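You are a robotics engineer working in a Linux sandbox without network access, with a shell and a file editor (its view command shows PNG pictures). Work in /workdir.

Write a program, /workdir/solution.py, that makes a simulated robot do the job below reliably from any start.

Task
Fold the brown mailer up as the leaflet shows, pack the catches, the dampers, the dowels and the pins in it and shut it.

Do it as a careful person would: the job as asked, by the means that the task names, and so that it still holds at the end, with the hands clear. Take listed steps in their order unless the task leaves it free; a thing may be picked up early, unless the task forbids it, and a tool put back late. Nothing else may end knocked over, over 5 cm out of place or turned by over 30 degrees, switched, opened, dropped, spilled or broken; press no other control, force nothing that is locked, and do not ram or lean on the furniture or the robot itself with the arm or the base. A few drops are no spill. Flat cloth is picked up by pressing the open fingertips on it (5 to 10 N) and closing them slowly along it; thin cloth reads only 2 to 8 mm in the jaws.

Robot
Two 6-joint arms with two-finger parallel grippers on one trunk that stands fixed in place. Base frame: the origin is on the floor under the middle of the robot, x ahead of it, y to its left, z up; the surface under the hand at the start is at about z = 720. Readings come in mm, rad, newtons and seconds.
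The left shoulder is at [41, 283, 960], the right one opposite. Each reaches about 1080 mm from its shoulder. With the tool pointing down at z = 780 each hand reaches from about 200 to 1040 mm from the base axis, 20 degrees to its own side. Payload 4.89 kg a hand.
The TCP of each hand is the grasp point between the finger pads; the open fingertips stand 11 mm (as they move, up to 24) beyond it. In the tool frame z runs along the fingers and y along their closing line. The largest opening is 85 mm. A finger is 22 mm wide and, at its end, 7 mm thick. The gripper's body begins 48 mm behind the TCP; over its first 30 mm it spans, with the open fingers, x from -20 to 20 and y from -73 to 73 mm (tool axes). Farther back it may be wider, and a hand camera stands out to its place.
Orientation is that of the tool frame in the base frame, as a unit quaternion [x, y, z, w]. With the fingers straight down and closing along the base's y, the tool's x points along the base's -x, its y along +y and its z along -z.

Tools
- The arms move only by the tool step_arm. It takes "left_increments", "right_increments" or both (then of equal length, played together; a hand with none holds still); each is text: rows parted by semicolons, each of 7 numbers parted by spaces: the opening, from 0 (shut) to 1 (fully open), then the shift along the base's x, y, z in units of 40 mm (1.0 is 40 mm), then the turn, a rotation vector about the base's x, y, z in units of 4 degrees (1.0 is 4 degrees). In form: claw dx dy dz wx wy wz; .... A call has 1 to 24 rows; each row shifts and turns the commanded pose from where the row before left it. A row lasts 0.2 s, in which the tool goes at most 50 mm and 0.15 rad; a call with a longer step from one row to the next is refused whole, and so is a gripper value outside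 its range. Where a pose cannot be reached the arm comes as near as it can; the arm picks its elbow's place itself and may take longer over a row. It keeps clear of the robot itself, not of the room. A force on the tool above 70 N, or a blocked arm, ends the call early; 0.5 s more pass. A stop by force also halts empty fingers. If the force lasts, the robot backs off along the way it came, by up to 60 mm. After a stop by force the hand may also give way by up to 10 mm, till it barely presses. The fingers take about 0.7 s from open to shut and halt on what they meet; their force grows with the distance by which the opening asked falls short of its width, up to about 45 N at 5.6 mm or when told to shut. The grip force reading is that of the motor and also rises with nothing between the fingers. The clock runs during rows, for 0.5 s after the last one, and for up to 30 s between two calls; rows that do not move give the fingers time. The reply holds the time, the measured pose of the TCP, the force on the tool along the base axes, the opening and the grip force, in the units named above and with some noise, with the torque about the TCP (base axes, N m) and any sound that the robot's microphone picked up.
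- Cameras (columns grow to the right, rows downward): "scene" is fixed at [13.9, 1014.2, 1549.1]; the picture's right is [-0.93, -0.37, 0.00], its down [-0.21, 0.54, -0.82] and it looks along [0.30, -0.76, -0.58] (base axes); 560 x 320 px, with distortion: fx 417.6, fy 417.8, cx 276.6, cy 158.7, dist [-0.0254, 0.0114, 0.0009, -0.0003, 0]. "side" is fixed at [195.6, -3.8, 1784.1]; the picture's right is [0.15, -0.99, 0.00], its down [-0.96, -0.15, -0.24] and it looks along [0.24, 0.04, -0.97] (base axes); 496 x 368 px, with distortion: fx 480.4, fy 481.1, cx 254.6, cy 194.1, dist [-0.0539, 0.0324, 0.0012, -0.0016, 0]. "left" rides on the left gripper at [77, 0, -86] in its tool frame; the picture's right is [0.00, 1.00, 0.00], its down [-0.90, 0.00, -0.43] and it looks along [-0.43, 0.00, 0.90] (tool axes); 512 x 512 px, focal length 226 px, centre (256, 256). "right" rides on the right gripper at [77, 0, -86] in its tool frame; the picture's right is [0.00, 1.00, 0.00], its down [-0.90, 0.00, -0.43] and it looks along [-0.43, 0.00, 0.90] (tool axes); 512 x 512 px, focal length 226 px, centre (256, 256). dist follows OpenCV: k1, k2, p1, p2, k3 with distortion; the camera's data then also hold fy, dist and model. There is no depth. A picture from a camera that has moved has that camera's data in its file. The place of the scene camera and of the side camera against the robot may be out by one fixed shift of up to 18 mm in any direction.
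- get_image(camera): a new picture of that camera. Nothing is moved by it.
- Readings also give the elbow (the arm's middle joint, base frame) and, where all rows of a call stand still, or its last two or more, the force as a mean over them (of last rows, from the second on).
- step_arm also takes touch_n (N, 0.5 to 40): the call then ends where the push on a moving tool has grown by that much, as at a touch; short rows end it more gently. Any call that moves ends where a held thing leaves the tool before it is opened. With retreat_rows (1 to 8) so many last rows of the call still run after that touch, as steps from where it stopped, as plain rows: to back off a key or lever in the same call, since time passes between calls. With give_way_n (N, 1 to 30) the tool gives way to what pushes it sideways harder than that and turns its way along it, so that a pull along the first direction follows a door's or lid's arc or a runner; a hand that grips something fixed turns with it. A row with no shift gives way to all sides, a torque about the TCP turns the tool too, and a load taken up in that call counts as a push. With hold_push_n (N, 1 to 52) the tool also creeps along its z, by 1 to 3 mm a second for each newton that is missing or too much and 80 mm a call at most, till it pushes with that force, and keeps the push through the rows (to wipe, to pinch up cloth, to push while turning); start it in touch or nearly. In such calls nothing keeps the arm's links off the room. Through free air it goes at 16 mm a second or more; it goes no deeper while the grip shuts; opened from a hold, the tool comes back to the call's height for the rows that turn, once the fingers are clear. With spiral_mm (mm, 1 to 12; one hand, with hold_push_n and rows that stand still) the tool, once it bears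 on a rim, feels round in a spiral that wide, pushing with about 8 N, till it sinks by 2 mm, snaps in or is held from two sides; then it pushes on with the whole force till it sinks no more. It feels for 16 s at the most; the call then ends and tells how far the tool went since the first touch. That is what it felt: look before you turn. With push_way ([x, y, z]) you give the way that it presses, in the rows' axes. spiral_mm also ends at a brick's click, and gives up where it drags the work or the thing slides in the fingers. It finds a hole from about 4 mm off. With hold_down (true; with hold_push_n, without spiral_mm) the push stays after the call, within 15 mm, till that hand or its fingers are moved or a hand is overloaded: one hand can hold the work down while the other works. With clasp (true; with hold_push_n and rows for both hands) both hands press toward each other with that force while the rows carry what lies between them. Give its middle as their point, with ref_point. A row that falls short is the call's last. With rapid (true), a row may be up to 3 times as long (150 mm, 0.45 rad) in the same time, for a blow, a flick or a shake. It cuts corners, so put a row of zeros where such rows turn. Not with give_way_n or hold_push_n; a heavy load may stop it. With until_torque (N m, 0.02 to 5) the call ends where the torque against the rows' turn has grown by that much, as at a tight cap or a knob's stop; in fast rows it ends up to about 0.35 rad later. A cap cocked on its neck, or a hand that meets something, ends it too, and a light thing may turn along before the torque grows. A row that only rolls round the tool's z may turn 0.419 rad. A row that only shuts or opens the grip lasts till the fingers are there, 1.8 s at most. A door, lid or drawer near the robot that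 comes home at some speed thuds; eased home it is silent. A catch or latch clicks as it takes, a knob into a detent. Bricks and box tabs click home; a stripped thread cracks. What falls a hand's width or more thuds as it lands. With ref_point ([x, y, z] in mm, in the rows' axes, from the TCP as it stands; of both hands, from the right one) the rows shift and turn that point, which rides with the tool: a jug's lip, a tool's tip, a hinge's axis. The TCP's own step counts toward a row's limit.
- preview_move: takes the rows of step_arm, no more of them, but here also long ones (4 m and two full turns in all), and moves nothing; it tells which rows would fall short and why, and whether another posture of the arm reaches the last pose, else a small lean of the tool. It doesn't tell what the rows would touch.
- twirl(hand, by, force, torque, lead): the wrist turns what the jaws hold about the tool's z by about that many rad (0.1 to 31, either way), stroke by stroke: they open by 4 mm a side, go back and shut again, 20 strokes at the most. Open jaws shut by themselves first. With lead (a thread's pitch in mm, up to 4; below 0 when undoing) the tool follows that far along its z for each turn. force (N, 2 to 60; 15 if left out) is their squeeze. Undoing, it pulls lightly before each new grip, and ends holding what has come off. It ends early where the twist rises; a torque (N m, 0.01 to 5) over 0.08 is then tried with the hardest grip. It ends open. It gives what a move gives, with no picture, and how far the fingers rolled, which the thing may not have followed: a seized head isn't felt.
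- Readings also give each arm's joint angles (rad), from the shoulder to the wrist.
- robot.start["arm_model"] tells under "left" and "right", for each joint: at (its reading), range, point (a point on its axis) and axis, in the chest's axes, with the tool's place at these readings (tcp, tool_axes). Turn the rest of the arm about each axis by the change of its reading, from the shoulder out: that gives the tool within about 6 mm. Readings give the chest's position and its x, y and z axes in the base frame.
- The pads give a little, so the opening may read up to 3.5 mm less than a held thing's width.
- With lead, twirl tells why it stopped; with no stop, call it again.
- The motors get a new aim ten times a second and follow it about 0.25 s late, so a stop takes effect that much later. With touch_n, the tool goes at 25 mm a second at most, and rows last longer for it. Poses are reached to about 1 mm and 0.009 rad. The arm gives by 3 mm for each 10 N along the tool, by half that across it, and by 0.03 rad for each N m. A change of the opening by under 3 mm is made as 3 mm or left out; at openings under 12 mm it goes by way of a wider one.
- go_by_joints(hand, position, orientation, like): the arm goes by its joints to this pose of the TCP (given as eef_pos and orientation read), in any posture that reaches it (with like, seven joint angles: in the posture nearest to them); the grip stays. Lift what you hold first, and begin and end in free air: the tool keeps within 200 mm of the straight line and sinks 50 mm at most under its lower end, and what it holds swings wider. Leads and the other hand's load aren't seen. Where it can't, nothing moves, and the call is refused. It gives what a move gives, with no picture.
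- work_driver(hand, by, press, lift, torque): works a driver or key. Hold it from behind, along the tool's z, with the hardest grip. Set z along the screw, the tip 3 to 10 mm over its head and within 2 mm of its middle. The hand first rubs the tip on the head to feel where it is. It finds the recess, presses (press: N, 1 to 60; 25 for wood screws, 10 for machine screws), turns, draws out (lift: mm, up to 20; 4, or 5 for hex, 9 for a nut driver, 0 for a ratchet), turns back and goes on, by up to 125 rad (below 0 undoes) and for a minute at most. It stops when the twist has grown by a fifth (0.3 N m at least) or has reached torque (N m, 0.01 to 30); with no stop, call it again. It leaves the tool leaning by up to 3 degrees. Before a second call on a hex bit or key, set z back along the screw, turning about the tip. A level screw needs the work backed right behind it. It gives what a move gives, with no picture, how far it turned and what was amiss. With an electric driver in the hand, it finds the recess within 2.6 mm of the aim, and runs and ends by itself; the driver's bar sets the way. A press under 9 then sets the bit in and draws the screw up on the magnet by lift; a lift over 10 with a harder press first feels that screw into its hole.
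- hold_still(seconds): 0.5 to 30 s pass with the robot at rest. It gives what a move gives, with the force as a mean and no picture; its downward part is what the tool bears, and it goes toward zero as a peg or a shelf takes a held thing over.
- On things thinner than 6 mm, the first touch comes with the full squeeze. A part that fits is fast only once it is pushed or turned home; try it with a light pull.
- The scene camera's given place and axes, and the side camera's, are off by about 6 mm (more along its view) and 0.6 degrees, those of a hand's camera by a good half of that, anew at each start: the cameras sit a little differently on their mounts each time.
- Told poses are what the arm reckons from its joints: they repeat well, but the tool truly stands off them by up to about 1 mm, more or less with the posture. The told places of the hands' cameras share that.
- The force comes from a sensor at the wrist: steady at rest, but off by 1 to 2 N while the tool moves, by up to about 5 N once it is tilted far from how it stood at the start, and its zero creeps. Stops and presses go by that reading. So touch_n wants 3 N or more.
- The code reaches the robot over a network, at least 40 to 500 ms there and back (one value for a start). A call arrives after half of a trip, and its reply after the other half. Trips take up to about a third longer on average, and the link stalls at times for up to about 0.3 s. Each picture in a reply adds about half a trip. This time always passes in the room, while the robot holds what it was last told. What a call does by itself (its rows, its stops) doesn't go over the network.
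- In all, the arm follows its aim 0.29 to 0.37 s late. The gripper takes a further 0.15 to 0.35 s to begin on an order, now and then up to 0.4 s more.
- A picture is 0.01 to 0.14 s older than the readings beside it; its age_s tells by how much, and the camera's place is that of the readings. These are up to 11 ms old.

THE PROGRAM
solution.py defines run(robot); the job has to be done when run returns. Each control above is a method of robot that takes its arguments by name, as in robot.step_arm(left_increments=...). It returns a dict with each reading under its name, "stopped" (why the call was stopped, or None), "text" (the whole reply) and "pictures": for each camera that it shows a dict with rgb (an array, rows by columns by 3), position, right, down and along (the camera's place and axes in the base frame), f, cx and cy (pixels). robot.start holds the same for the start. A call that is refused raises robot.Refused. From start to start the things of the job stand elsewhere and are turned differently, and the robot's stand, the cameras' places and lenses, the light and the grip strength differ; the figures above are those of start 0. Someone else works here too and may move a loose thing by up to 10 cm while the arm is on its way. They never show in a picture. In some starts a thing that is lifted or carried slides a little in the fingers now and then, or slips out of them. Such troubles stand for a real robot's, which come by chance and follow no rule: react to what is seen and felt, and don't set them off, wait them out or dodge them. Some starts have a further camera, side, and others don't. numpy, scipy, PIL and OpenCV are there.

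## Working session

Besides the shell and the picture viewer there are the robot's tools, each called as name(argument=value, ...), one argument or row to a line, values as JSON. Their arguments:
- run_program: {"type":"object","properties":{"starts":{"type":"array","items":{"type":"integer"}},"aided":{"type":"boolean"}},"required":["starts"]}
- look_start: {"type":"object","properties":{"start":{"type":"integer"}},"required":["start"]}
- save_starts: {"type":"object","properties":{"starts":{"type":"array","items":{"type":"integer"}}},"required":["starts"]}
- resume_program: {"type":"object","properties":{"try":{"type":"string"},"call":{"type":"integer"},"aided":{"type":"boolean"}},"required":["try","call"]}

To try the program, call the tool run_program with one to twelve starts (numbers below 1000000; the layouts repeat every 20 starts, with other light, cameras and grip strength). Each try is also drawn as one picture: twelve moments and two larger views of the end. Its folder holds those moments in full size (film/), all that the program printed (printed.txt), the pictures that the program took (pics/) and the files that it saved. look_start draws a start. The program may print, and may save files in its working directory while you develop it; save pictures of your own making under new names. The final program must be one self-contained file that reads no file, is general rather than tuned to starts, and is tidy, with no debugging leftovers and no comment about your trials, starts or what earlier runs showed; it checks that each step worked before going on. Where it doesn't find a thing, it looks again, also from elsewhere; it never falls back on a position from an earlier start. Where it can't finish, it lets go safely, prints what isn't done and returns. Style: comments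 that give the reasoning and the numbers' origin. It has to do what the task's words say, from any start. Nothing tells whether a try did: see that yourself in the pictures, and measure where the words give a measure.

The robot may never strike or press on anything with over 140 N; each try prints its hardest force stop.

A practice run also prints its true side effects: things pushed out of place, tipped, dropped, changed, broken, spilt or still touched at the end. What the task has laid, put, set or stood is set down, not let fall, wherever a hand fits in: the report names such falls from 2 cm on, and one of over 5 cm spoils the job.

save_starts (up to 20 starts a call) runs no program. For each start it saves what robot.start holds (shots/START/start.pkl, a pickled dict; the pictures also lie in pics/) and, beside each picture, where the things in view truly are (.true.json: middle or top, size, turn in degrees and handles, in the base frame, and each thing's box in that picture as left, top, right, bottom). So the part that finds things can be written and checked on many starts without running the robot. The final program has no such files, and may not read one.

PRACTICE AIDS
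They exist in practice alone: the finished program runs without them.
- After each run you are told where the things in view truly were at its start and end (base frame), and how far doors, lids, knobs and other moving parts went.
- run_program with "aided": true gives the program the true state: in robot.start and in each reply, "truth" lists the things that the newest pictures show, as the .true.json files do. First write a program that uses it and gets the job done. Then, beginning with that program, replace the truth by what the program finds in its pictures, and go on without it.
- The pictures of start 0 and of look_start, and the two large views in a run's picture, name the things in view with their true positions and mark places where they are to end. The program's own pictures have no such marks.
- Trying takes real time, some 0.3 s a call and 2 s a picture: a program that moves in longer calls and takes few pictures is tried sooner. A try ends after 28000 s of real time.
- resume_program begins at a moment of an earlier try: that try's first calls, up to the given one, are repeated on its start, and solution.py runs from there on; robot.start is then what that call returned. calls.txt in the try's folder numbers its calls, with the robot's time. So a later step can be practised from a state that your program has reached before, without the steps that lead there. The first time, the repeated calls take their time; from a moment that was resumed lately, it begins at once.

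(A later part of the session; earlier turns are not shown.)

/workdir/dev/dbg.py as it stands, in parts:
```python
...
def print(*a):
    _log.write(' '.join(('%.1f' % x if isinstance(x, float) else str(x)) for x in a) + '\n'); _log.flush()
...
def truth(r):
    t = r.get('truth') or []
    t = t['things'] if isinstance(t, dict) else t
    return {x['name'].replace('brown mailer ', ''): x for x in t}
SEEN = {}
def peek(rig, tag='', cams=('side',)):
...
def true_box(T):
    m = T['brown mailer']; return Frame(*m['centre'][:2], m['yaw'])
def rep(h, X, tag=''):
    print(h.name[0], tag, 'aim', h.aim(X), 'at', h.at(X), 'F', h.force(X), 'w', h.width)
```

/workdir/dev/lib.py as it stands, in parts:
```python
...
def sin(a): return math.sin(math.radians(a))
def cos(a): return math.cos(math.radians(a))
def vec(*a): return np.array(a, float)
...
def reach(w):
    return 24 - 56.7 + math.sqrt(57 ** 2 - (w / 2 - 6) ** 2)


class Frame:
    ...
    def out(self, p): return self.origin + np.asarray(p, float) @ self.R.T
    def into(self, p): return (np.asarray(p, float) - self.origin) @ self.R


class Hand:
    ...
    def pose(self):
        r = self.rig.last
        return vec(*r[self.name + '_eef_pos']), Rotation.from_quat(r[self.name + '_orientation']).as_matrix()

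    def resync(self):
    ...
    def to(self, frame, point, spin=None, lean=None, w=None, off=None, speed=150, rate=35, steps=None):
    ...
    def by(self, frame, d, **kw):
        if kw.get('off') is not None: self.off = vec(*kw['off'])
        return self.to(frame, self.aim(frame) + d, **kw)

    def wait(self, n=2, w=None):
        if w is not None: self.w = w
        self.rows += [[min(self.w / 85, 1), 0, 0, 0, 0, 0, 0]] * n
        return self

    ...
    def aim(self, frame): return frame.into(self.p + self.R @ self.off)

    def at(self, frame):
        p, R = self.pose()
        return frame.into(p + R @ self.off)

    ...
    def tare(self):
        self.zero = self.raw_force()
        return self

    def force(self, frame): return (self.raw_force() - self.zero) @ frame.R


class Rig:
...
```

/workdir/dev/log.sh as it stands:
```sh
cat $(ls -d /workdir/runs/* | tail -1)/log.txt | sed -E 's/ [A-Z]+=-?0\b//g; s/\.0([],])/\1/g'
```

```bash
cd /workdir; sh dev/log.sh
```

```text
r  aim [-40.  262.8   2. ] at [-39.5 264.5   2.9] F [-0.   9.2  0.9] w 61.6
r 2 aim [-40.  262.2  14. ] at [-39.2 264.   14.9] F [ 1.3  7.4 -0. ] w 61.2
#12  BW=2 L=2 ([506, -3, 721], -88, 0)
r 4 aim [-40.  260.6  25.6] at [-39.4 262.8  26.4] F [1.7 7.7 0.7] w 61.2
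#14  BW=3 L=4 TF=2 ([506, -3, 721], -88, 0)
r 8 aim [-40.  256.1  48.4] at [-39.3 258.3  50.1] F [2.1 5.9 1.1] w 61.2
#16  BW=6 L=8 TF=3 ([506, -3, 721], -88, 0)
r 15 aim [-40.  242.4  87.1] at [-39.7 243.9  87.8] F [2.8 6.4 1.8] w 61.2
#18  BW=12 L=14 TF=5 ([506, -3, 721], -88, 0)
r 25 aim [-40.  217.5 127. ] at [-40.5 217.2 127.1] F [1.1 0.3 0.4] w 60.4
#20  L=4 ([506, -2, 721], -88, 0)
r 42 aim [-40.  174.2 168.3] at [-40.5 173.6 169. ] F [0.8 0.1 0.3] w 60.4
#22  L=4 ([506, -2, 721], -88, 0)
#25 rel L=4 ([506, -2, 721], -88, 0)
r 60 aim [-40.  114.4 198.3] at [-41.  113.2 198.5] F [-0.3  0.3 -0.2] w 60.4
#28 held L=4 ([507, -3, 721], -88, 0)
r 60 aim [-40.  230.4 111.6] at [-41.1 229.8 112.3] F [-0.2 -0.5  0.1] w 60.4
#31 rel L=4 ([507, -3, 721], -88, 0)
r 90 aim [-40.    7.8 202.1] at [-41.4   6.8 202.6] F [-1.5 -0.2 -1.1] w 60.4
#34 held L=4 ([507, -3, 721], -88, 0)
r 90 aim [-40.  151.6 185.1] at [-41.1 151.  185.4] F [-1.5 -0.8 -1. ] w 60.4
#37 rel L=4 ([507, -3, 721], -88, 0)
r 100 aim [-40.  -26.3 191.1] at [-41.5 -27.  191.1] F [-1.8 -0.3 -1.1] w 60.4
#40 held L=4 ([507, -3, 721], -88, 0)
r 100 aim [-40.  118.3 199.2] at [-41.1 117.4 199.1] F [-1.7 -1.  -1.1] w 60.4
#43 rel L=4 ([507, -3, 721], -88, 0)
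r 110 aim [-40.  -58.1 174.3] at [-40.9 -58.2 173.7] F [-2.1 -0.6 -1.3] w 60.4
#46 held L=4 ([507, -3, 721], -88, 0)
r 110 aim [-40.   82.9 207.4] at [-40.8  82.7 206.8] F [-2.  -1.2 -1.5] w 60.4
#49 rel L=4 ([507, -3, 721], -88, 0)
l  aim [-85. -22.   0.] at [-85.3 -21.9   9. ] F [-0.3 -1.2 23.8] w 0.0
#52 end  ([505, -1, 722], -88, 0)
```

```bash
cd /workdir; cat > dev/e6.py <<'EOF'
def run(robot):
    rig = Rig(robot); L, R = rig.left, rig.right; C = ('side',)
    T = peek(rig); X = true_box(T); x = -40; w = 60
    def tip(b, l, t=0):
        return vec(x, 54 + 55 * cos(b) + 104.6 * cos(b + l) + 48.4 * cos(b + l + t), 1.4 + 55 * sin(b) + 104.6 * sin(b + l) + 48.4 * sin(b + l + t))
    pad = (0, -w / 2, reach(w) - 22); R.angles[0] = 272; R.resync()
    R.to(X, (x, 275, 90), 0, (0, 18), w=w, off=pad).to(X, tip(0, 14) + (0, 10, 0)).wait(3).run(); R.tare()
    b0 = 0; l0 = 14
    for a in (20, 40, 60, 80, 100):
        for b in np.arange(b0, a + .1, 2):
            e = min(b - b0, 25)
            R.to(X, tip(b, l0 + .8 * e, .25 * e), lean=(0, np.interp(b, [25, 60, 100], [18, 0, -20])), speed=40)
        R.wait(2).run(); rep(R, X, a); T = peek(rig, 'held', ('side', 'scene'))
        if a == 60: rig.last = robot.hold_still(seconds=15); peek(rig, '15 s')
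        for b in np.arange(a - 4, max(a - 70, -1), -4): R.to(X, tip(b, l0), lean=(0, np.interp(b, [25, 60, 100], [18, 0, -20])), speed=60)
        R.wait(2).run(); T = peek(rig, 'rel', ('side', 'scene')); rep(R, X, a)
        b0 = b
EOF
cat dev/lib.py dev/dbg.py dev/e6.py > solution.py
```

```text
(no output)
```

resume_program(
  try="018_start1",
  call=28,
  aided=true,
)

```text
start 1: the program ran to its end; ended at 163 s after 44 calls; force stops 0; side effects: wr box is still touched; picture: runs/020_start1/film.png
truly, at the start (base frame, mm): brown mailer middle [507.0, -3.0, 721.0], turned -88.0 degrees; catches middle [620.0, 397.0, 729.0], turned 134.0 degrees; brown mailer inside top [511.0, -3.0, 723.0], turned -88.0 degrees; dampers middle [739.0, 194.0, 729.0], turned -147.0 degrees; dowels middle [759.0, -211.0, 729.0], turned 106.0 degrees; pins middle [666.0, -372.0, 729.0], turned 55.0 degrees; brown mailer right inner wall middle [512.0, -190.0, 721.0], turned to 0.0 degrees (shut 90.0, open 0.0); brown mailer right back ear middle [591.0, -119.0, 721.0], turned to 0.0 degrees (shut 90.0, open 0.0); brown mailer right wall top middle [512.0, -159.0, 721.0], turned to 0.0 degrees (shut 90.0, open 0.0); brown mailer right lid wing middle [672.0, -105.0, 721.0], turned to 0.0 degrees (shut 90.0, open 0.0); brown mailer right outer wall middle [511.0, -129.0, 721.0], turned to -0.0 degrees (shut 90.0, open 0.0); brown mailer right front ear middle [430.0, -123.0, 721.0], turned to -0.0 degrees (shut 90.0, open 0.0); brown mailer back wall middle [589.0, 0.0, 721.0], turned to -0.0 degrees (shut 90.0, open 0.0); brown mailer left inner wall middle [501.0, 184.0, 721.0], turned to 0.0 degrees (shut 90.0, open 0.0); brown mailer lid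 middle [668.0, 2.0, 721.0], turned to -0.0 degrees (shut 90.0, open 0.0); brown mailer left back ear middle [584.0, 118.0, 721.0], turned to 0.0 degrees (shut 90.0, open 0.0)
truly, at the end (base frame, mm): brown mailer middle [506.0, -3.0, 721.0], turned -89.0 degrees; catches middle [620.0, 397.0, 729.0], turned 134.0 degrees; brown mailer inside top [510.0, -3.0, 723.0], turned -89.0 degrees; dampers middle [739.0, 194.0, 729.0], turned -147.0 degrees; dowels middle [759.0, -211.0, 729.0], turned 106.0 degrees; pins middle [666.0, -372.0, 729.0], turned 55.0 degrees; brown mailer left outer wall middle [503.0, 123.0, 722.0], turned to 0.1 degrees (shut 90.0, open 0.0); brown mailer left front ear middle [423.0, 114.0, 722.0], turned to 0.1 degrees (shut 90.0, open 0.0); brown mailer left wall top middle [502.0, 154.0, 722.0], turned to -0.0 degrees (shut 90.0, open 0.0); brown mailer tuck flap middle [721.0, 3.0, 801.0], turned to 0.1 degrees (shut 90.0, open 0.0); brown mailer left inner wall middle [501.0, 184.0, 722.0], turned to -0.0 degrees (shut 90.0, open 0.0); brown mailer left back ear middle [583.0, 118.0, 725.0], turned to 0.0 degrees (shut 90.0, open 0.0); brown mailer front wall middle [425.0, -5.0, 722.0], turned to 0.1 degrees (shut 90.0, open 0.0); brown mailer lid middle [658.0, 1.0, 759.0], turned to 25.9 degrees (shut 90.0, open 0.0); brown mailer left lid wing middle [656.0, 108.0, 759.0], turned to 0.0 degrees (shut 90.0, open 0.0); brown mailer back wall middle [587.0, -1.0, 725.0], turned to 8.1 degrees (shut 90.0, open 0.0)
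truly, parts that move: brown mailer right inner wall turns from 90 (shut) to 0 (open) degrees: 0 at the start, 0 to 0 on the way, 0 at the end; brown mailer right back ear turns from 90 (shut) to 0 (open) degrees: 0 at the start, 0 to 0 on the way, 0 at the end; brown mailer right wall top turns from 90 (shut) to 0 (open) degrees: 0 at the start, 0 to 0 on the way, 0 at the end; brown mailer right lid wing turns from 90 (shut) to 0 (open) degrees: 0 at the start, 0 to 0 on the way, 0 at the end; brown mailer right outer wall turns from 90 (shut) to 0 (open) degrees: -0 at the start, -0 to -0 on the way, -0 at the end; brown mailer right front ear turns from 90 (shut) to 0 (open) degrees: -0 at the start, -0 to -0 on the way, -0 at the end; brown mailer back wall turns from 90 (shut) to 0 (open) degrees: -0 at the start, -0 to 39.1 on the way, 8.1 at the end; brown mailer left inner wall turns from 90 (shut) to 0 (open) degrees: 0 at the start, 0 to 0 on the way, -0 at the end
```

```bash
cd /workdir; sh dev/log.sh
```

```text
#1  L=14 ([505, -3, 721], -89, 0)
r 20 aim [-40.  200.7 140. ] at [-40.  201.7 139.8] F [ 0.2  1.  -0.3] w 60.4
#5 held BW=12 L=40 TF=3 ([505, -3, 721], -89, 0)
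#8 rel L=18 TF=1 ([505, -3, 721], -89, 0)
r 20 aim [-40.  257.5  38.4] at [-39.2 257.7  38.3] F [-0.2 -0.1  0.7] w 60.4
r 40 aim [-40.  133.1 185. ] at [-39.8 133.8 184.6] F [-0.5  1.4 -0.9] w 60.4
#12 held BW=26 L=52 TF=3 ([505, -3, 721], -88, 0)
#16 rel BW=3 L=17 TF=1 ([506, -3, 721], -89, 0)
r 40 aim [-40.  257.5  38.4] at [-40.1 258.1  37.9] F [-0.1 -0.1  1. ] w 60.4
r 60 aim [-40.   65.6 201. ] at [-40.4  66.1 201.1] F [-1.6  1.2 -0.8] w 60.4
#20 held BW=39 L=63 TF=3 ([506, -3, 721], -88, 0)
#21 15 s BW=39 L=63 TF=3 ([506, -3, 721], -89, 0)
#25 rel BW=2 L=20 TF=1 ([506, -3, 721], -89, 0)
r 60 aim [-40.  257.5  38.4] at [-40.6 258.2  38.3] F [-0.1  0.4  1. ] w 60.4
r 80 aim [-40.   -3.4 192.9] at [-41.2  -2.7 192.5] F [-2.6 -0.5 -1.1] w 60.4
#30 held BW=9 L=32 ([506, -3, 721], -89, 0)
#34 rel BW=3 L=17 ([506, -3, 721], -89, 0)
r 80 aim [-40.  245.3  79.9] at [-41.  246.3  80. ] F [ 0.1 -0.2  0.8] w 60.4
r 100 aim [-40.  -65.4 161.7] at [-41.1 -65.1 161.3] F [-3.3 -1.  -1.8] w 60.4
#39 held BW=8 L=26 ([506, -3, 721], -89, 0)
#43 rel BW=8 L=26 ([506, -3, 721], -89, 0)
r 100 aim [-40.  206.9 140.6] at [-41.1 207.1 140.8] F [-0.3 -0.1  0.2] w 60.4
```

```bash
cd /workdir; cat > dev/e7.py <<'EOF'
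def run(robot):
    rig = Rig(robot); L, R = rig.left, rig.right
    X = true_box(truth(robot.start)); C = ('right',)
    w = 70; x = 25
    L.to(X, (x - 5, 30, 60), -90, (-30, 15), w=0, off=(0, 0, 21))
    R.to(X, (x, -116, 80), 0, (0, -6), w=w, off=(0, w / 2 + 3, reach(w) - 3)); rig.run()
    L.to(X, (x - 5, 30, 16)).wait(3); R.to(X, (x, -116, 9)).wait(3); rig.run(); L.tare(); R.tare()
    L.to(X, (x - 5, 30, -3), speed=6).wait(3); R.to(X, (x, -116, 1.8), speed=5).wait(3); rig.run(); rep(L, X)
    z = R.at(X)[2] - 1.
    for y in np.arange(-114, -104, .7):
        R.to(X, (x, y, z), speed=5).wait(2).run()
        if R.force(X)[1] < -9: break
    rep(R, X); r = -54 - y; last = 0
    for a in (4, 10, 20, 35, 60):
        for b in np.linspace(last, a, 7)[1:]:
            R.to(X, (x, -54 - r * cos(b) - np.interp(b, [2, 30], [0, 1.5]) * sin(b), z + 1.2 + r * sin(b) - np.interp(b, [2, 30], [0, 1.5]) * cos(b)), lean=(0, -np.interp(b, [2, 10], [6, 32])), speed=8, rate=12)
        R.wait(2).run(); rep(R, X, a); peek(rig, '', C); last = a
    R.by(X, (0, -45, -25), speed=20).wait(2).run(); peek(rig, 'rel', C)
    R.to(X, (x, -150, 25), -90 + 180, (0, -35), w=0, off=(0, 0, 21)).wait(4).run() if 0 else None
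    R.to(X, (x, -135, 12), w=0, off=(0, 0, 21), lean=(0, -40)).wait(4).run(); R.tare()
    for th in (60, 90, 110, 130, 150):
        for b in np.arange(10, th + .1, 5):
            rr, d = np.interp(b, [10, 40], [52, 42]), 7.8
            R.to(X, (x, -54 - rr * cos(b) - d * sin(b), max(4, 1.35 + rr * sin(b) - d * cos(b))), lean=(np.interp(b, [60, 120], [0, 30]), -np.interp(b, [60, 120], [40, 10])), speed=30)
        R.wait(3).run(); rep(R, X, th); peek(rig, 'held', C)
        for b in np.arange(th - 5, 9, -5):
            rr, d = np.interp(b, [10, 40], [52, 42]), 7.8
            R.to(X, (x, -54 - rr * cos(b) - d * sin(b), max(4, 1.35 + rr * sin(b) - d * cos(b))), lean=(np.interp(b, [60, 120], [0, 30]), -np.interp(b, [60, 120], [40, 10])), speed=50)
        R.wait(2).run(); peek(rig, 'rel', C)
        if th == 110: rig.last = robot.hold_still(seconds=30); peek(rig, '30 s', C)
EOF
cat dev/lib.py dev/dbg.py dev/e7.py > solution.py
```

```text
(no output)
```

run_program(
  starts=[1],
  aided=true,
)

```text
start 1: the program ran to its end; ended at 133 s after 45 calls; force stops 0; side effects: wr box is still touched; wr box front is still touched; picture: runs/021_start1/film.png
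truly, at the start (base frame, mm): brown mailer middle [507.0, -3.0, 721.0], turned -88.0 degrees; catches middle [620.0, 397.0, 729.0], turned 134.0 degrees; brown mailer inside top [511.0, -3.0, 723.0], turned -88.0 degrees; dampers middle [739.0, 194.0, 729.0], turned -147.0 degrees; dowels middle [759.0, -211.0, 729.0], turned 106.0 degrees; pins middle [666.0, -372.0, 729.0], turned 55.0 degrees; brown mailer right inner wall middle [512.0, -190.0, 721.0], turned to 0.0 degrees (shut 90.0, open 0.0); brown mailer right back ear middle [591.0, -119.0, 721.0], turned to 0.0 degrees (shut 90.0, open 0.0); brown mailer right wall top middle [512.0, -159.0, 721.0], turned to 0.0 degrees (shut 90.0, open 0.0); brown mailer right lid wing middle [672.0, -105.0, 721.0], turned to 0.0 degrees (shut 90.0, open 0.0); brown mailer right outer wall middle [511.0, -129.0, 721.0], turned to -0.0 degrees (shut 90.0, open 0.0); brown mailer right front ear middle [430.0, -123.0, 721.0], turned to -0.0 degrees (shut 90.0, open 0.0); brown mailer back wall middle [589.0, 0.0, 721.0], turned to -0.0 degrees (shut 90.0, open 0.0); brown mailer left inner wall middle [501.0, 184.0, 721.0], turned to 0.0 degrees (shut 90.0, open 0.0); brown mailer lid middle [668.0, 2.0, 721.0], turned to -0.0 degrees (shut 90.0, open 0.0); brown mailer left back ear middle [584.0, 118.0, 721.0], turned to 0.0 degrees (shut 90.0, open 0.0)
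truly, at the end (base frame, mm): brown mailer middle [509.0, -3.0, 721.0], turned -88.0 degrees; catches middle [620.0, 397.0, 729.0], turned 134.0 degrees; brown mailer inside top [513.0, -3.0, 723.0], turned -88.0 degrees; dampers middle [739.0, 194.0, 729.0], turned -147.0 degrees; dowels middle [759.0, -211.0, 729.0], turned 106.0 degrees; pins middle [666.0, -372.0, 729.0], turned 55.0 degrees; brown mailer front wall middle [427.0, -6.0, 721.0], turned to -0.0 degrees (shut 90.0, open 0.0); brown mailer back wall middle [590.0, -1.0, 721.0], turned to 0.0 degrees (shut 90.0, open 0.0); brown mailer right front ear middle [432.0, -124.0, 722.0], turned to 0.0 degrees (shut 90.0, open 0.0); brown mailer right back ear middle [592.0, -119.0, 722.0], turned to 0.1 degrees (shut 90.0, open 0.0); brown mailer right outer wall middle [512.0, -129.0, 722.0], turned to 0.1 degrees (shut 90.0, open 0.0); brown mailer lid middle [670.0, 2.0, 722.0], turned to -0.0 degrees (shut 90.0, open 0.0); brown mailer left back ear middle [585.0, 118.0, 722.0], turned to 0.0 degrees (shut 90.0, open 0.0); brown mailer left outer wall middle [505.0, 123.0, 722.0], turned to 0.0 degrees (shut 90.0, open 0.0); brown mailer left front ear middle [425.0, 113.0, 722.0], turned to -0.0 degrees (shut 90.0, open 0.0); brown mailer right wall top middle [513.0, -160.0, 722.0], turned to -0.0 degrees (shut 90.0, open 0.0)
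truly, parts that move: brown mailer right inner wall turns from 90 (shut) to 0 (open) degrees: 0 at the start, 0 to 0 on the way, -0 at the end; brown mailer right back ear turns from 90 (shut) to 0 (open) degrees: 0 at the start, 0 to 0.1 on the way, 0.1 at the end; brown mailer right wall top turns from 90 (shut) to 0 (open) degrees: 0 at the start, 0 to 0 on the way, -0 at the end; brown mailer right lid wing turns from 90 (shut) to 0 (open) degrees: 0 at the start, 0 to 0 on the way, 0 at the end; brown mailer right outer wall turns from 90 (shut) to 0 (open) degrees: -0 at the start, -0 to 0.1 on the way, 0.1 at the end; brown mailer right front ear turns from 90 (shut) to 0 (open) degrees: -0 at the start, -0 to -0 on the way, 0 at the end; brown mailer back wall turns from 90 (shut) to 0 (open) degrees: -0 at the start, -0 to -0 on the way, 0 at the end; brown mailer left inner wall turns from 90 (shut) to 0 (open) degrees: 0 at the start, 0 to 0 on the way, 0 at the end
```

```bash
cd /workdir; sh dev/log.sh
```

```text
l  aim [20. 30. -3.] at [20.  30.4  8.3] F [-3.1 -7.9 28.1] w 0.0
r  aim [  25.  -112.6    1.7] at [  25.1 -115.7    2.3] F [ 1.7 -9.   1.4] w 71.5
r 4 aim [  25.  -112.4    6.9] at [  25.2 -112.8    7.7] F [-0.4 -0.4 -0.4] w 70.3
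#8   ([507, -3, 721], -88, 0)
r 10 aim [  25.  -111.8   12.6] at [  24.9 -112.4   13.2] F [-2.  -1.3 -1.8] w 70.3
#10   ([507, -3, 721], -88, 0)
r 20 aim [  25.  -109.4   22. ] at [  24.6 -109.9   22.7] F [-2.  -1.5 -1.9] w 70.3
#12   ([508, -3, 721], -88, 0)
r 35 aim [  25.  -102.9   35.3] at [  24.7 -103.5   35.7] F [-1.7 -1.3 -1.8] w 70.3
#14   ([508, -3, 721], -88, 0)
r 60 aim [ 25.  -84.6  52.9] at [ 25.1 -85.1  54. ] F [-1.8 -1.5 -1.9] w 70.3
#16   ([508, -3, 721], -88, 0)
#18 rel  ([508, -3, 721], -88, 0)
r 60 aim [ 25.  -81.8  33.8] at [ 25.7 -82.1  35. ] F [ 0.  -0.4 -0.8] w 0.0
#21 held  ([508, -3, 721], -88, 0)
#23 rel  ([508, -3, 721], -88, 0)
r 90 aim [ 25.  -61.8  43.3] at [ 25.7 -62.2  44.6] F [1.6 0.  0.2] w 0.0
#25 held  ([508, -3, 721], -88, 0)
#27 rel  ([508, -3, 721], -88, 0)
r 110 aim [ 25.  -46.9  43.5] at [ 25.5 -47.5  44.5] F [2.8 0.5 0.5] w 0.0
#29 held  ([508, -3, 721], -88, 0)
#31 rel  ([508, -3, 721], -88, 0)
#32 30 s  ([508, -3, 721], -88, 0)
r 130 aim [ 25.  -33.   38.5] at [ 25.2 -33.4  39.4] F [3.6 0.3 0.7] w 0.0
#35 held  ([508, -3, 721], -88, 0)
#38 rel  ([508, -3, 721], -88, 0)
r 150 aim [ 25.  -21.5  29.1] at [ 25.5 -22.   29.5] F [3.6 0.6 1.1] w 0.0
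#41 held  ([508, -3, 721], -88, 0)
#44 rel  ([509, -3, 721], -88, 0)
```

run_program(
  starts=[15],
  aided=true,
)

```text
start 15: the program ran to its end; ended at 150 s after 56 calls; force stops 0; side effects: wr box is still touched; wr box front is still touched; picture: runs/022_start15/film.png
truly, at the start (base frame, mm): brown mailer middle [435.0, 15.0, 721.0], turned -97.0 degrees; catches middle [494.0, 334.0, 729.0], turned -6.0 degrees; brown mailer inside top [439.0, 14.0, 723.0], turned -97.0 degrees; dampers middle [599.0, 290.0, 729.0], turned 107.0 degrees; dowels middle [502.0, -266.0, 729.0], turned 2.0 degrees; pins middle [390.0, -317.0, 729.0], turned -91.0 degrees; brown mailer right lid wing middle [583.0, -111.0, 721.0], turned to 0.0 degrees (shut 90.0, open 0.0); brown mailer right back ear middle [500.0, -113.0, 721.0], turned to 0.0 degrees (shut 90.0, open 0.0); brown mailer tuck flap middle [671.0, -14.0, 721.0], turned to -0.0 degrees (shut 90.0, open 0.0); mailer leaflet middle [822.0, 32.0, 853.0], turned -80.0 degrees; brown mailer lid middle [595.0, -5.0, 721.0], turned to -0.0 degrees (shut 90.0, open 0.0); brown mailer right inner wall middle [412.0, -171.0, 721.0], turned to 0.0 degrees (shut 90.0, open 0.0); brown mailer left lid wing middle [609.0, 101.0, 721.0], turned to 0.0 degrees (shut 90.0, open 0.0); brown mailer right wall top middle [416.0, -141.0, 721.0], turned to 0.0 degrees (shut 90.0, open 0.0); brown mailer back wall middle [516.0, 5.0, 721.0], turned to -0.0 degrees (shut 90.0, open 0.0); brown mailer right outer wall middle [420.0, -111.0, 721.0], turned to -0.0 degrees (shut 90.0, open 0.0)
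truly, at the end (base frame, mm): brown mailer middle [438.0, 14.0, 721.0], turned -97.0 degrees; catches middle [494.0, 334.0, 729.0], turned -6.0 degrees; brown mailer inside top [442.0, 14.0, 723.0], turned -97.0 degrees; dampers middle [599.0, 290.0, 729.0], turned 107.0 degrees; dowels middle [502.0, -266.0, 729.0], turned 2.0 degrees; pins middle [390.0, -317.0, 729.0], turned -91.0 degrees; brown mailer front wall middle [357.0, 24.0, 721.0], turned to -0.0 degrees (shut 90.0, open 0.0); brown mailer back wall middle [519.0, 4.0, 722.0], turned to 0.2 degrees (shut 90.0, open 0.0); brown mailer right front ear middle [344.0, -94.0, 721.0], turned to 0.0 degrees (shut 90.0, open 0.0); brown mailer right back ear middle [503.0, -113.0, 722.0], turned to 0.1 degrees (shut 90.0, open 0.0); brown mailer right outer wall middle [423.0, -111.0, 722.0], turned to 0.5 degrees (shut 90.0, open 0.0); brown mailer lid middle [598.0, -5.0, 722.0], turned to -0.1 degrees (shut 90.0, open 0.0); brown mailer left back ear middle [532.0, 122.0, 722.0], turned to 0.1 degrees (shut 90.0, open 0.0); brown mailer left outer wall middle [453.0, 139.0, 722.0], turned to 0.3 degrees (shut 90.0, open 0.0); brown mailer left front ear middle [372.0, 141.0, 722.0], turned to -0.0 degrees (shut 90.0, open 0.0); brown mailer right wall top middle [419.0, -142.0, 722.0], turned to -0.0 degrees (shut 90.0, open 0.0)
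truly, parts that move: brown mailer right lid wing turns from 90 (shut) to 0 (open) degrees: 0 at the start, 0 to 0 on the way, -0 at the end; brown mailer right back ear turns from 90 (shut) to 0 (open) degrees: 0 at the start, 0 to 0.1 on the way, 0.1 at the end; brown mailer tuck flap turns from 90 (shut) to 0 (open) degrees: -0 at the start, -0 to -0 on the way, -0 at the end; brown mailer lid turns from 90 (shut) to 0 (open) degrees: -0 at the start, -0.1 to -0 on the way, -0.1 at the end; brown mailer right inner wall turns from 90 (shut) to 0 (open) degrees: 0 at the start, 0 to 0 on the way, -0 at the end; brown mailer left lid wing turns from 90 (shut) to 0 (open) degrees: 0 at the start, 0 to 0 on the way, 0 at the end; brown mailer right wall top turns from 90 (shut) to 0 (open) degrees: 0 at the start, 0 to 0 on the way, -0 at the end; brown mailer back wall turns from 90 (shut) to 0 (open) degrees: -0 at the start, -0 to 1.6 on the way, 0.2 at the end
```

```bash
cd /workdir; sh dev/log.sh
```

```text
l  aim [20. 30. -3.] at [20.3 29.8  8.3] F [-2.3 -9.1 30.7] w 0.0
r  aim [  25.  -104.9    1.7] at [  25.7 -108.1    2. ] F [ 0.4 -9.4  1.1] w 72.8
r 4 aim [  25.  -104.8    6.3] at [  25.8 -107.9    5.7] F [ 0.3 -7.8 -0.9] w 71.9
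#19  FW=4 ([437, 14, 721], -97, 0)
r 10 aim [  25.  -104.2   11.3] at [  25.3 -106.9   10.4] F [ 1.3 -6.6 -1.2] w 71.9
#21  FW=9 ([438, 14, 722], -97, 0)
r 20 aim [  25.  -102.1   19.4] at [  25.5 -105.6   17.9] F [ 1.4 -8.4 -2.2] w 71.9
#23  BW=2 FW=12 ([438, 14, 723], -97, 2)
r 35 aim [ 25.  -96.5  30.8] at [ 24.5 -97.5  30.9] F [ 1.3 -3.8  0.3] w 70.5
#25  FW=5 ROW=1 ([438, 14, 721], -97, 0)
r 60 aim [ 25.  -80.7  46.2] at [ 24.5 -81.4  46.3] F [ 1.5 -1.7  0.3] w 70.5
#27  FW=5 ([438, 14, 721], -97, 0)
#29 rel FW=5 ([438, 14, 721], -97, 0)
r 60 aim [ 25.  -81.8  33.8] at [ 25.  -82.1  34.5] F [-0.  -0.6 -0.7] w 0.0
#32 held FW=4 ([438, 14, 721], -97, 0)
#34 rel  ([438, 14, 721], -97, 0)
r 90 aim [ 25.  -61.8  43.4] at [ 24.7 -62.   44.2] F [-1.2  0.8 -1.4] w 0.0
#36 held FW=4 ([438, 14, 721], -97, 0)
#38 rel  ([438, 14, 721], -97, 0)
r 110 aim [ 25.  -47.   43.5] at [ 24.6 -47.4  44.4] F [-2.   2.  -1.4] w 0.0
#40 held FW=4 ([438, 14, 721], -97, 0)
#42 rel  ([438, 14, 721], -97, 0)
#43 30 s  ([438, 14, 721], -97, 0)
r 130 aim [ 25.  -33.   38.5] at [ 25.1 -33.8  39. ] F [-2.2  2.4 -1.8] w 0.0
#46 held FW=4 ([438, 14, 721], -97, 0)
#49 rel  ([438, 14, 721], -97, 0)
r 150 aim [ 25.  -21.5  29.1] at [ 25.  -22.   29.9] F [-2.3  2.4 -1.7] w 0.0
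#52 held FW=4 ([438, 14, 721], -97, 0)
#55 rel  ([438, 14, 721], -97, 0)
```

```bash
cd /workdir; cat > dev/e6.py <<'EOF'
def run(robot):
    rig = Rig(robot); L, R = rig.left, rig.right; C = ('right',)
    X = true_box(peek(rig, '', C)); x = 25
    L.off = vec(0, 0, 21); L.w = 0; R.angles[0] = 263; R.resync()
    L.by(X, (0, 0, 30)).run(); L.resync()
    L.to(X, (-30, 5, 30), -90, (-30, 0)).to(X, (-30, 5, 14)).wait(2).run(); L.tare(); L.to(X, (-30, 5, -4), speed=6).wait(3).run(); rep(L, X)
    w = 70; x = -25
    R.to(X, (x, -125, 30), 0, (0, -30), w=w, off=(0, w / 2 + 3, reach(w) - 3)).to(X, (x, -120, 6)).wait(3).run(); R.tare()
    R.to(X, (x, -120, 2.8), speed=5).wait(2).run(); rep(R, X)
    for y in (-112, -109, -106, -103):
        R.to(X, (x, y, 2.8), speed=5).wait(2).run(); rep(R, X); peek(rig, '', C)
    for a in (20, 45):
        R.to(X, (x, -54 - 51 * cos(a - 8), 3 + 51 * sin(a - 8)), speed=10).wait(2).run(); rep(R, X); peek(rig, '', C)
    R.by(X, (0, -40, -20), speed=20).wait(2).run(); peek(rig, 'rel', C)
    R.to(X, (x, -135, 12), w=0, off=(0, 0, 21), lean=(0, -40)).wait(4).run(); R.tare()
    def arc(bs, v):
        for b in bs:
            rr, d = np.interp(b, [10, 40], [50, 42]), 7.8
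            R.to(X, (x, -54 - rr * cos(b) - d * sin(b), max(4, 1.35 + rr * sin(b) - d * cos(b))), lean=(np.interp(b, [60, 120], [0, 35]), -np.interp(b, [60, 120], [40, 10])), speed=v)
    for th in (60, 90, 110, 130):
        arc(np.arange(10, th + .1, 5), 30); R.wait(3).run(); rep(R, X, th); peek(rig, 'held', C)
        arc(np.arange(th - 5, 9, -5), 50); R.wait(2).run(); peek(rig, 'rel', C); rep(R, X)
        if th == 110: rig.last = robot.hold_still(seconds=30); peek(rig, '30 s', C)
EOF
cat dev/lib.py dev/dbg.py dev/e6.py > solution.py
```

```text
(no output)
```

resume_program(
  try="022_start15",
  call=27,
  aided=true,
)

```text
start 15: the program ran to its end; ended at 162 s after 41 calls; force stops 1, the hardest at 70 N; side effects: wr box is still touched; picture: runs/023_start15/film.png
truly, at the start (base frame, mm): brown mailer middle [435.0, 15.0, 721.0], turned -97.0 degrees; catches middle [494.0, 334.0, 729.0], turned -6.0 degrees; brown mailer inside top [439.0, 14.0, 723.0], turned -97.0 degrees; dampers middle [599.0, 290.0, 729.0], turned 107.0 degrees; dowels middle [502.0, -266.0, 729.0], turned 2.0 degrees; pins middle [390.0, -317.0, 729.0], turned -91.0 degrees; brown mailer right lid wing middle [583.0, -111.0, 721.0], turned to 0.0 degrees (shut 90.0, open 0.0); brown mailer right back ear middle [500.0, -113.0, 721.0], turned to 0.0 degrees (shut 90.0, open 0.0); brown mailer tuck flap middle [671.0, -14.0, 721.0], turned to -0.0 degrees (shut 90.0, open 0.0); mailer leaflet middle [822.0, 32.0, 853.0], turned -80.0 degrees; brown mailer lid middle [595.0, -5.0, 721.0], turned to -0.0 degrees (shut 90.0, open 0.0); brown mailer right inner wall middle [412.0, -171.0, 721.0], turned to 0.0 degrees (shut 90.0, open 0.0);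 brown mailer left lid wing middle [609.0, 101.0, 721.0], turned to 0.0 degrees (shut 90.0, open 0.0); brown mailer right wall top middle [416.0, -141.0, 721.0], turned to 0.0 degrees (shut 90.0, open 0.0); brown mailer back wall middle [516.0, 5.0, 721.0], turned to -0.0 degrees (shut 90.0, open 0.0); brown mailer right outer wall middle [420.0, -111.0, 721.0], turned to -0.0 degrees (shut 90.0, open 0.0)
truly, at the end (base frame, mm): brown mailer middle [454.0, 10.0, 721.0], turned -97.0 degrees; catches middle [494.0, 334.0, 729.0], turned -6.0 degrees; brown mailer inside top [458.0, 9.0, 723.0], turned -97.0 degrees; dampers middle [599.0, 290.0, 729.0], turned 107.0 degrees; dowels middle [502.0, -266.0, 729.0], turned 2.0 degrees; pins middle [390.0, -317.0, 729.0], turned -91.0 degrees; brown mailer front wall middle [374.0, 20.0, 729.0], turned to 16.7 degrees (shut 90.0, open 0.0); brown mailer left outer wall middle [469.0, 135.0, 722.0], turned to 0.1 degrees (shut 90.0, open 0.0); brown mailer left front ear middle [390.0, 137.0, 729.0], turned to -0.0 degrees (shut 90.0, open 0.0); brown mailer back wall middle [535.0, 0.0, 721.0], turned to 0.0 degrees (shut 90.0, open 0.0); brown mailer left wall top middle [473.0, 165.0, 722.0], turned to -0.0 degrees (shut 90.0, open 0.0); brown mailer left back ear middle [548.0, 118.0, 722.0], turned to 0.3 degrees (shut 90.0, open 0.0); brown mailer left inner wall middle [477.0, 195.0, 722.0], turned to -0.0 degrees (shut 90.0, open 0.0); brown mailer right front ear middle [361.0, -98.0, 729.0], turned to -0.0 degrees (shut 90.0, open 0.0); brown mailer right outer wall middle [439.0, -115.0, 722.0], turned to 0.0 degrees (shut 90.0, open 0.0); brown mailer lid middle [614.0, -10.0, 721.0], turned to -0.0 degrees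 (shut 90.0, open 0.0)
truly, parts that move: brown mailer right lid wing turns from 90 (shut) to 0 (open) degrees: 0 at the start, 0 to 0 on the way, 0 at the end; brown mailer right back ear turns from 90 (shut) to 0 (open) degrees: 0 at the start, 0 to 0.1 on the way, 0.1 at the end; brown mailer tuck flap turns from 90 (shut) to 0 (open) degrees: -0 at the start, -0 to -0 on the way, -0 at the end; brown mailer lid turns from 90 (shut) to 0 (open) degrees: -0 at the start, -0 to -0 on the way, -0 at the end; brown mailer right inner wall turns from 90 (shut) to 0 (open) degrees: 0 at the start, 0 to 0 on the way, 0 at the end; brown mailer left lid wing turns from 90 (shut) to 0 (open) degrees: 0 at the start, 0 to 0 on the way, 0 at the end; brown mailer right wall top turns from 90 (shut) to 0 (open) degrees: 0 at the start, 0 to 0 on the way, -0 at the end; brown mailer back wall turns from 90 (shut) to 0 (open) degrees: -0 at the start, -0 to 2.9 on the way, 0 at the end
```

```bash
cd /workdir; sh dev/log.sh
```

```text
#1  FW=5 ([438, 14, 721], -97, 0)
l  aim [-30.   5.  -4.] at [-29.9   4.9   5.8] F [-0.8 -6.2 27.5] w 0.0
r  aim [ -25.  -120.     2.8] at [ -25.  -120.2    3.5] F [ 0.1 -0.3  1.2] w 70.5
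r  aim [ -25.  -112.     2.8] at [ -25.  -112.4    3.4] F [ 0.3 -1.9  1.9] w 70.8
#8  FW=5 ([437, 14, 721], -97, 0)
r  aim [ -25.  -109.     2.8] at [ -24.9 -110.4    3.5] F [ 0.2 -5.2 -0.3] w 71.3
#10  FW=6 ([438, 14, 721], -97, 0)
r  aim [ -25.  -106.     2.8] at [ -24.9 -109.     3.3] F [ 1.6 -7.3 -0.6] w 72.5
#12  FW=6 ([438, 14, 721], -97, 0)
NOTE 13 ['stopped in row 5 (left hand): the force on the tool passed its limit at 70 N (the readings are from after the stop); the commanded pose is now the measured one']
r  aim [ -24.7 -107.3    3.4] at [ -24.7 -107.3    3.4] F [ 0.4 -0.1 -0.6] w 70.5
#14  FW=8 LOW=1 ([440, 14, 721], -97, 0)
r  aim [ -25.  -103.9   13.6] at [ -24.8 -103.7   12.9] F [ 1.6 -3.3 -3.1] w 71.3
#16  BW=1 FW=16 LOW=1 ([442, 14, 722], -97, 1)
r  aim [-25.  -94.8  33.7] at [-24.5 -95.   32.9] F [ 0.8 -5.1 -3.9] w 71.6
#18  BW=3 FW=32 LOW=1 ([443, 13, 724], -97, 3)
#20 rel FW=12 LOW=1 ([443, 13, 721], -97, 0)
r 60 aim [-25.  -81.8  33.8] at [-25.5 -82.6  33. ] F [ 0.7 -6.  -2. ] w 0.0
#23 held BW=1 FW=39 ([455, 10, 723], -97, 1)
#25 rel FW=17 ([454, 10, 721], -97, 0)
r  aim [ -25.  -104.6    4. ] at [ -25.4 -103.6    4.9] F [0.6 0.4 2.2] w 0.0
r 90 aim [-25.  -61.8  43.4] at [-25.4 -61.1  43.6] F [-1.3  0.5 -1.1] w 0.0
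#27 held FW=17 ([454, 10, 721], -97, 0)
#29 rel FW=17 ([454, 10, 721], -97, 0)
r  aim [ -25.  -104.6    4. ] at [ -25.4 -103.7    5.1] F [0.4 0.2 2.7] w 0.0
r 110 aim [-25.  -47.   43.5] at [-25.6 -46.3  43.4] F [-2.3  1.9 -1.5] w 0.0
#31 held FW=17 ([454, 10, 721], -97, 0)
#33 rel FW=17 ([454, 10, 721], -97, 0)
r  aim [ -25.  -104.6    4. ] at [ -25.  -103.9    4.8] F [ 0.1 -0.5  2.2] w 0.0
#34 30 s FW=17 ([454, 10, 721], -97, 0)
r 130 aim [-25.  -33.   38.6] at [-25.7 -32.4  39.1] F [-2.4  2.6 -1.6] w 0.0
#37 held FW=17 ([454, 10, 721], -97, 0)
#40 rel FW=17 ([454, 10, 721], -97, 0)
r  aim [ -25.  -104.6    4. ] at [ -25.3 -103.4    5. ] F [0.4 0.7 2.4] w 0.0
```

```bash
cd /workdir
cat > dev/e6.py <<'EOF'
def run(robot):
    rig = Rig(robot); L, R = rig.left, rig.right; C = ('right',)
    X = true_box(peek(rig, '', C)); x = 30
    L.off = vec(0, 0, 21); L.w = 0; R.angles[0] = 263; R.resync()
    L.by(X, (0, 0, 30)).run(); L.resync()
    L.to(X, (-60, 68, 30), -90, (-25, 0)).to(X, (-60, 68, 14)).wait(2).run(); L.tare(); L.to(X, (-60, 68, 0), speed=6).wait(3).run(); rep(L, X)
    w = 50
    R.by(X, (0, -25, 10)); R.to(X, (x, -125, 25), 0, (0, -30), w=w, off=(0, w / 2, reach(w) - 15)).to(X, (x, -118, 17)).wait(3).run(); R.tare()
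    def edge(b, f): return vec(x, 54 - 108 * cos(b) - 55 * cos(b + f), 1.35 + 108 * sin(b) + 55 * sin(b + f))
    for a in (10, 25, 45):
        for b in np.arange(a - 20 if a > 25 else a - 15 if a > 10 else 0, a + .1, 2.5): R.to(X, edge(b, 17 + min(b, 12) * .3) + (0, 1, 0), speed=25)
        R.wait(2).run(); rep(R, X, a); peek(rig, '', C)
    # slide down the front wall and pinch it
    d = vec(0, cos(62), -sin(62)); n = vec(0, sin(62), cos(62))
    R.to(X, edge(45, 20) + (0, 1, 0), lean=(0, -28)); R.by(X, d * 28, speed=20).wait(2).run(); peek(rig, 'slid', C); rep(R, X)
    p = R.aim(X)
    for ww in (40, 30, 20, 10, 0): R.to(X, p + n * 1.35 * (ww == 0), w=ww, off=(0, ww / 2, reach(w) - 15), steps=2)
    R.wait(4).run(); T = peek(rig, 'pinched', C); rep(R, X)
    L.by(X, (0, 0, 25)).by(X, (-200, 0, 80), lean=(0, 0)).run(); T = peek(rig, 'free', ('right', 'side')); print(T['front wall'])
    # the hinge in the tool frame
    p, Rm = R.pose(); h = np.array(T['front wall']['pivot'], float) + true_box(SEEN).R[:, 0] * x if 0 else X.out(vec(x, *X.into(T['front wall']['pivot'])[1:]))
    off = Rm.T @ (h - p); print('off', off); off[1] = 0
    R.by(X, (0, 0, 0), off=off)
    for th in (60, 90, 110, 130, 145):
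        R.to(X, (x, -40, 2.5), lean=(0, th - 90), speed=30, rate=20).wait(3).run(); rep(R, X, th); peek(rig, 'held', C)
        for back in (20, 30, 40):
            R.to(X, (x, -40, 2.5), lean=(0, max(th - 90 - back, -40)), speed=30, rate=20).wait(3).run(); T = peek(rig, 'back %d' % back, C); rep(R, X)
    W = Frame(0, 0, -90)
    R.to(X, (x, -40, 2.5), lean=(0, 0)).wait(5, w=30).by(X, (0, 0, 90)).run(); peek(rig, 'end', C)
EOF
cat dev/lib.py dev/dbg.py dev/e6.py > solution.py
```

```text
(no output)
```

resume_program(
  try="023_start15",
  call=52,
  aided=true,
)

```text
start 15: the program ran to its end; ended at 191 s after 60 calls; force stops 1, the hardest at 70 N; side effects: none; picture: runs/024_start15/film.png
truly, at the start (base frame, mm): brown mailer middle [435.0, 15.0, 721.0], turned -97.0 degrees; catches middle [494.0, 334.0, 729.0], turned -6.0 degrees; brown mailer inside top [439.0, 14.0, 723.0], turned -97.0 degrees; dampers middle [599.0, 290.0, 729.0], turned 107.0 degrees; dowels middle [502.0, -266.0, 729.0], turned 2.0 degrees; pins middle [390.0, -317.0, 729.0], turned -91.0 degrees; brown mailer right lid wing middle [583.0, -111.0, 721.0], turned to 0.0 degrees (shut 90.0, open 0.0); brown mailer right back ear middle [500.0, -113.0, 721.0], turned to 0.0 degrees (shut 90.0, open 0.0); brown mailer tuck flap middle [671.0, -14.0, 721.0], turned to -0.0 degrees (shut 90.0, open 0.0); mailer leaflet middle [822.0, 32.0, 853.0], turned -80.0 degrees; brown mailer lid middle [595.0, -5.0, 721.0], turned to -0.0 degrees (shut 90.0, open 0.0); brown mailer right inner wall middle [412.0, -171.0, 721.0], turned to 0.0 degrees (shut 90.0, open 0.0); brown mailer left lid wing middle [609.0, 101.0, 721.0], turned to 0.0 degrees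 (shut 90.0, open 0.0); brown mailer right wall top middle [416.0, -141.0, 721.0], turned to 0.0 degrees (shut 90.0, open 0.0); brown mailer back wall middle [516.0, 5.0, 721.0], turned to -0.0 degrees (shut 90.0, open 0.0); brown mailer right outer wall middle [420.0, -111.0, 721.0], turned to -0.0 degrees (shut 90.0, open 0.0)
truly, at the end (base frame, mm): brown mailer middle [470.0, 6.0, 739.0], turned -97.0 degrees; catches middle [494.0, 334.0, 729.0], turned -6.0 degrees; brown mailer inside top [475.0, 5.0, 739.0], turned -97.0 degrees; dampers middle [599.0, 290.0, 729.0], turned 107.0 degrees; dowels middle [502.0, -266.0, 729.0], turned 2.0 degrees; pins middle [390.0, -317.0, 729.0], turned -91.0 degrees; brown mailer front wall middle [422.0, 12.0, 783.0], turned to 77.5 degrees (shut 90.0, open 0.0); brown mailer right front ear middle [407.0, -106.0, 782.0], turned to -1.2 degrees (shut 90.0, open 0.0); brown mailer left inner wall middle [494.0, 191.0, 740.0], turned to -0.0 degrees (shut 90.0, open 0.0); brown mailer right outer wall middle [455.0, -119.0, 739.0], turned to 0.6 degrees (shut 90.0, open 0.0); brown mailer left wall top middle [490.0, 161.0, 739.0], turned to -0.0 degrees (shut 90.0, open 0.0); brown mailer left front ear middle [436.0, 129.0, 782.0], turned to -1.2 degrees (shut 90.0, open 0.0); brown mailer right wall top middle [451.0, -150.0, 739.0], turned to -0.0 degrees (shut 90.0, open 0.0); brown mailer left outer wall middle [486.0, 131.0, 739.0], turned to 0.4 degrees (shut 90.0, open 0.0); brown mailer back wall middle [549.0, -4.0, 722.0], turned to 18.4 degrees (shut 90.0, open 0.0); brown mailer left back ear middle [562.0, 114.0, 722.0], turned to 0.3 degrees (shut 90.0, open 0.0)
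truly, parts that move: brown mailer right lid wing turns from 90 (shut) to 0 (open) degrees: 0 at the start, 0 to 0 on the way, 0 at the end; brown mailer right back ear turns from 90 (shut) to 0 (open) degrees: 0 at the start, 0 to 0.1 on the way, 0.1 at the end; brown mailer tuck flap turns from 90 (shut) to 0 (open) degrees: -0 at the start, -0 to -0 on the way, -0 at the end; brown mailer lid turns from 90 (shut) to 0 (open) degrees: -0 at the start, -0 to 0.3 on the way, 0.3 at the end; brown mailer right inner wall turns from 90 (shut) to 0 (open) degrees: 0 at the start, 0 to 0 on the way, -0 at the end; brown mailer left lid wing turns from 90 (shut) to 0 (open) degrees: 0 at the start, 0 to 0.2 on the way, 0.2 at the end; brown mailer right wall top turns from 90 (shut) to 0 (open) degrees: 0 at the start, 0 to 0 on the way, -0 at the end; brown mailer back wall turns from 90 (shut) to 0 (open) degrees: -0 at the start, -0 to 45.4 on the way, 18.4 at the end
```

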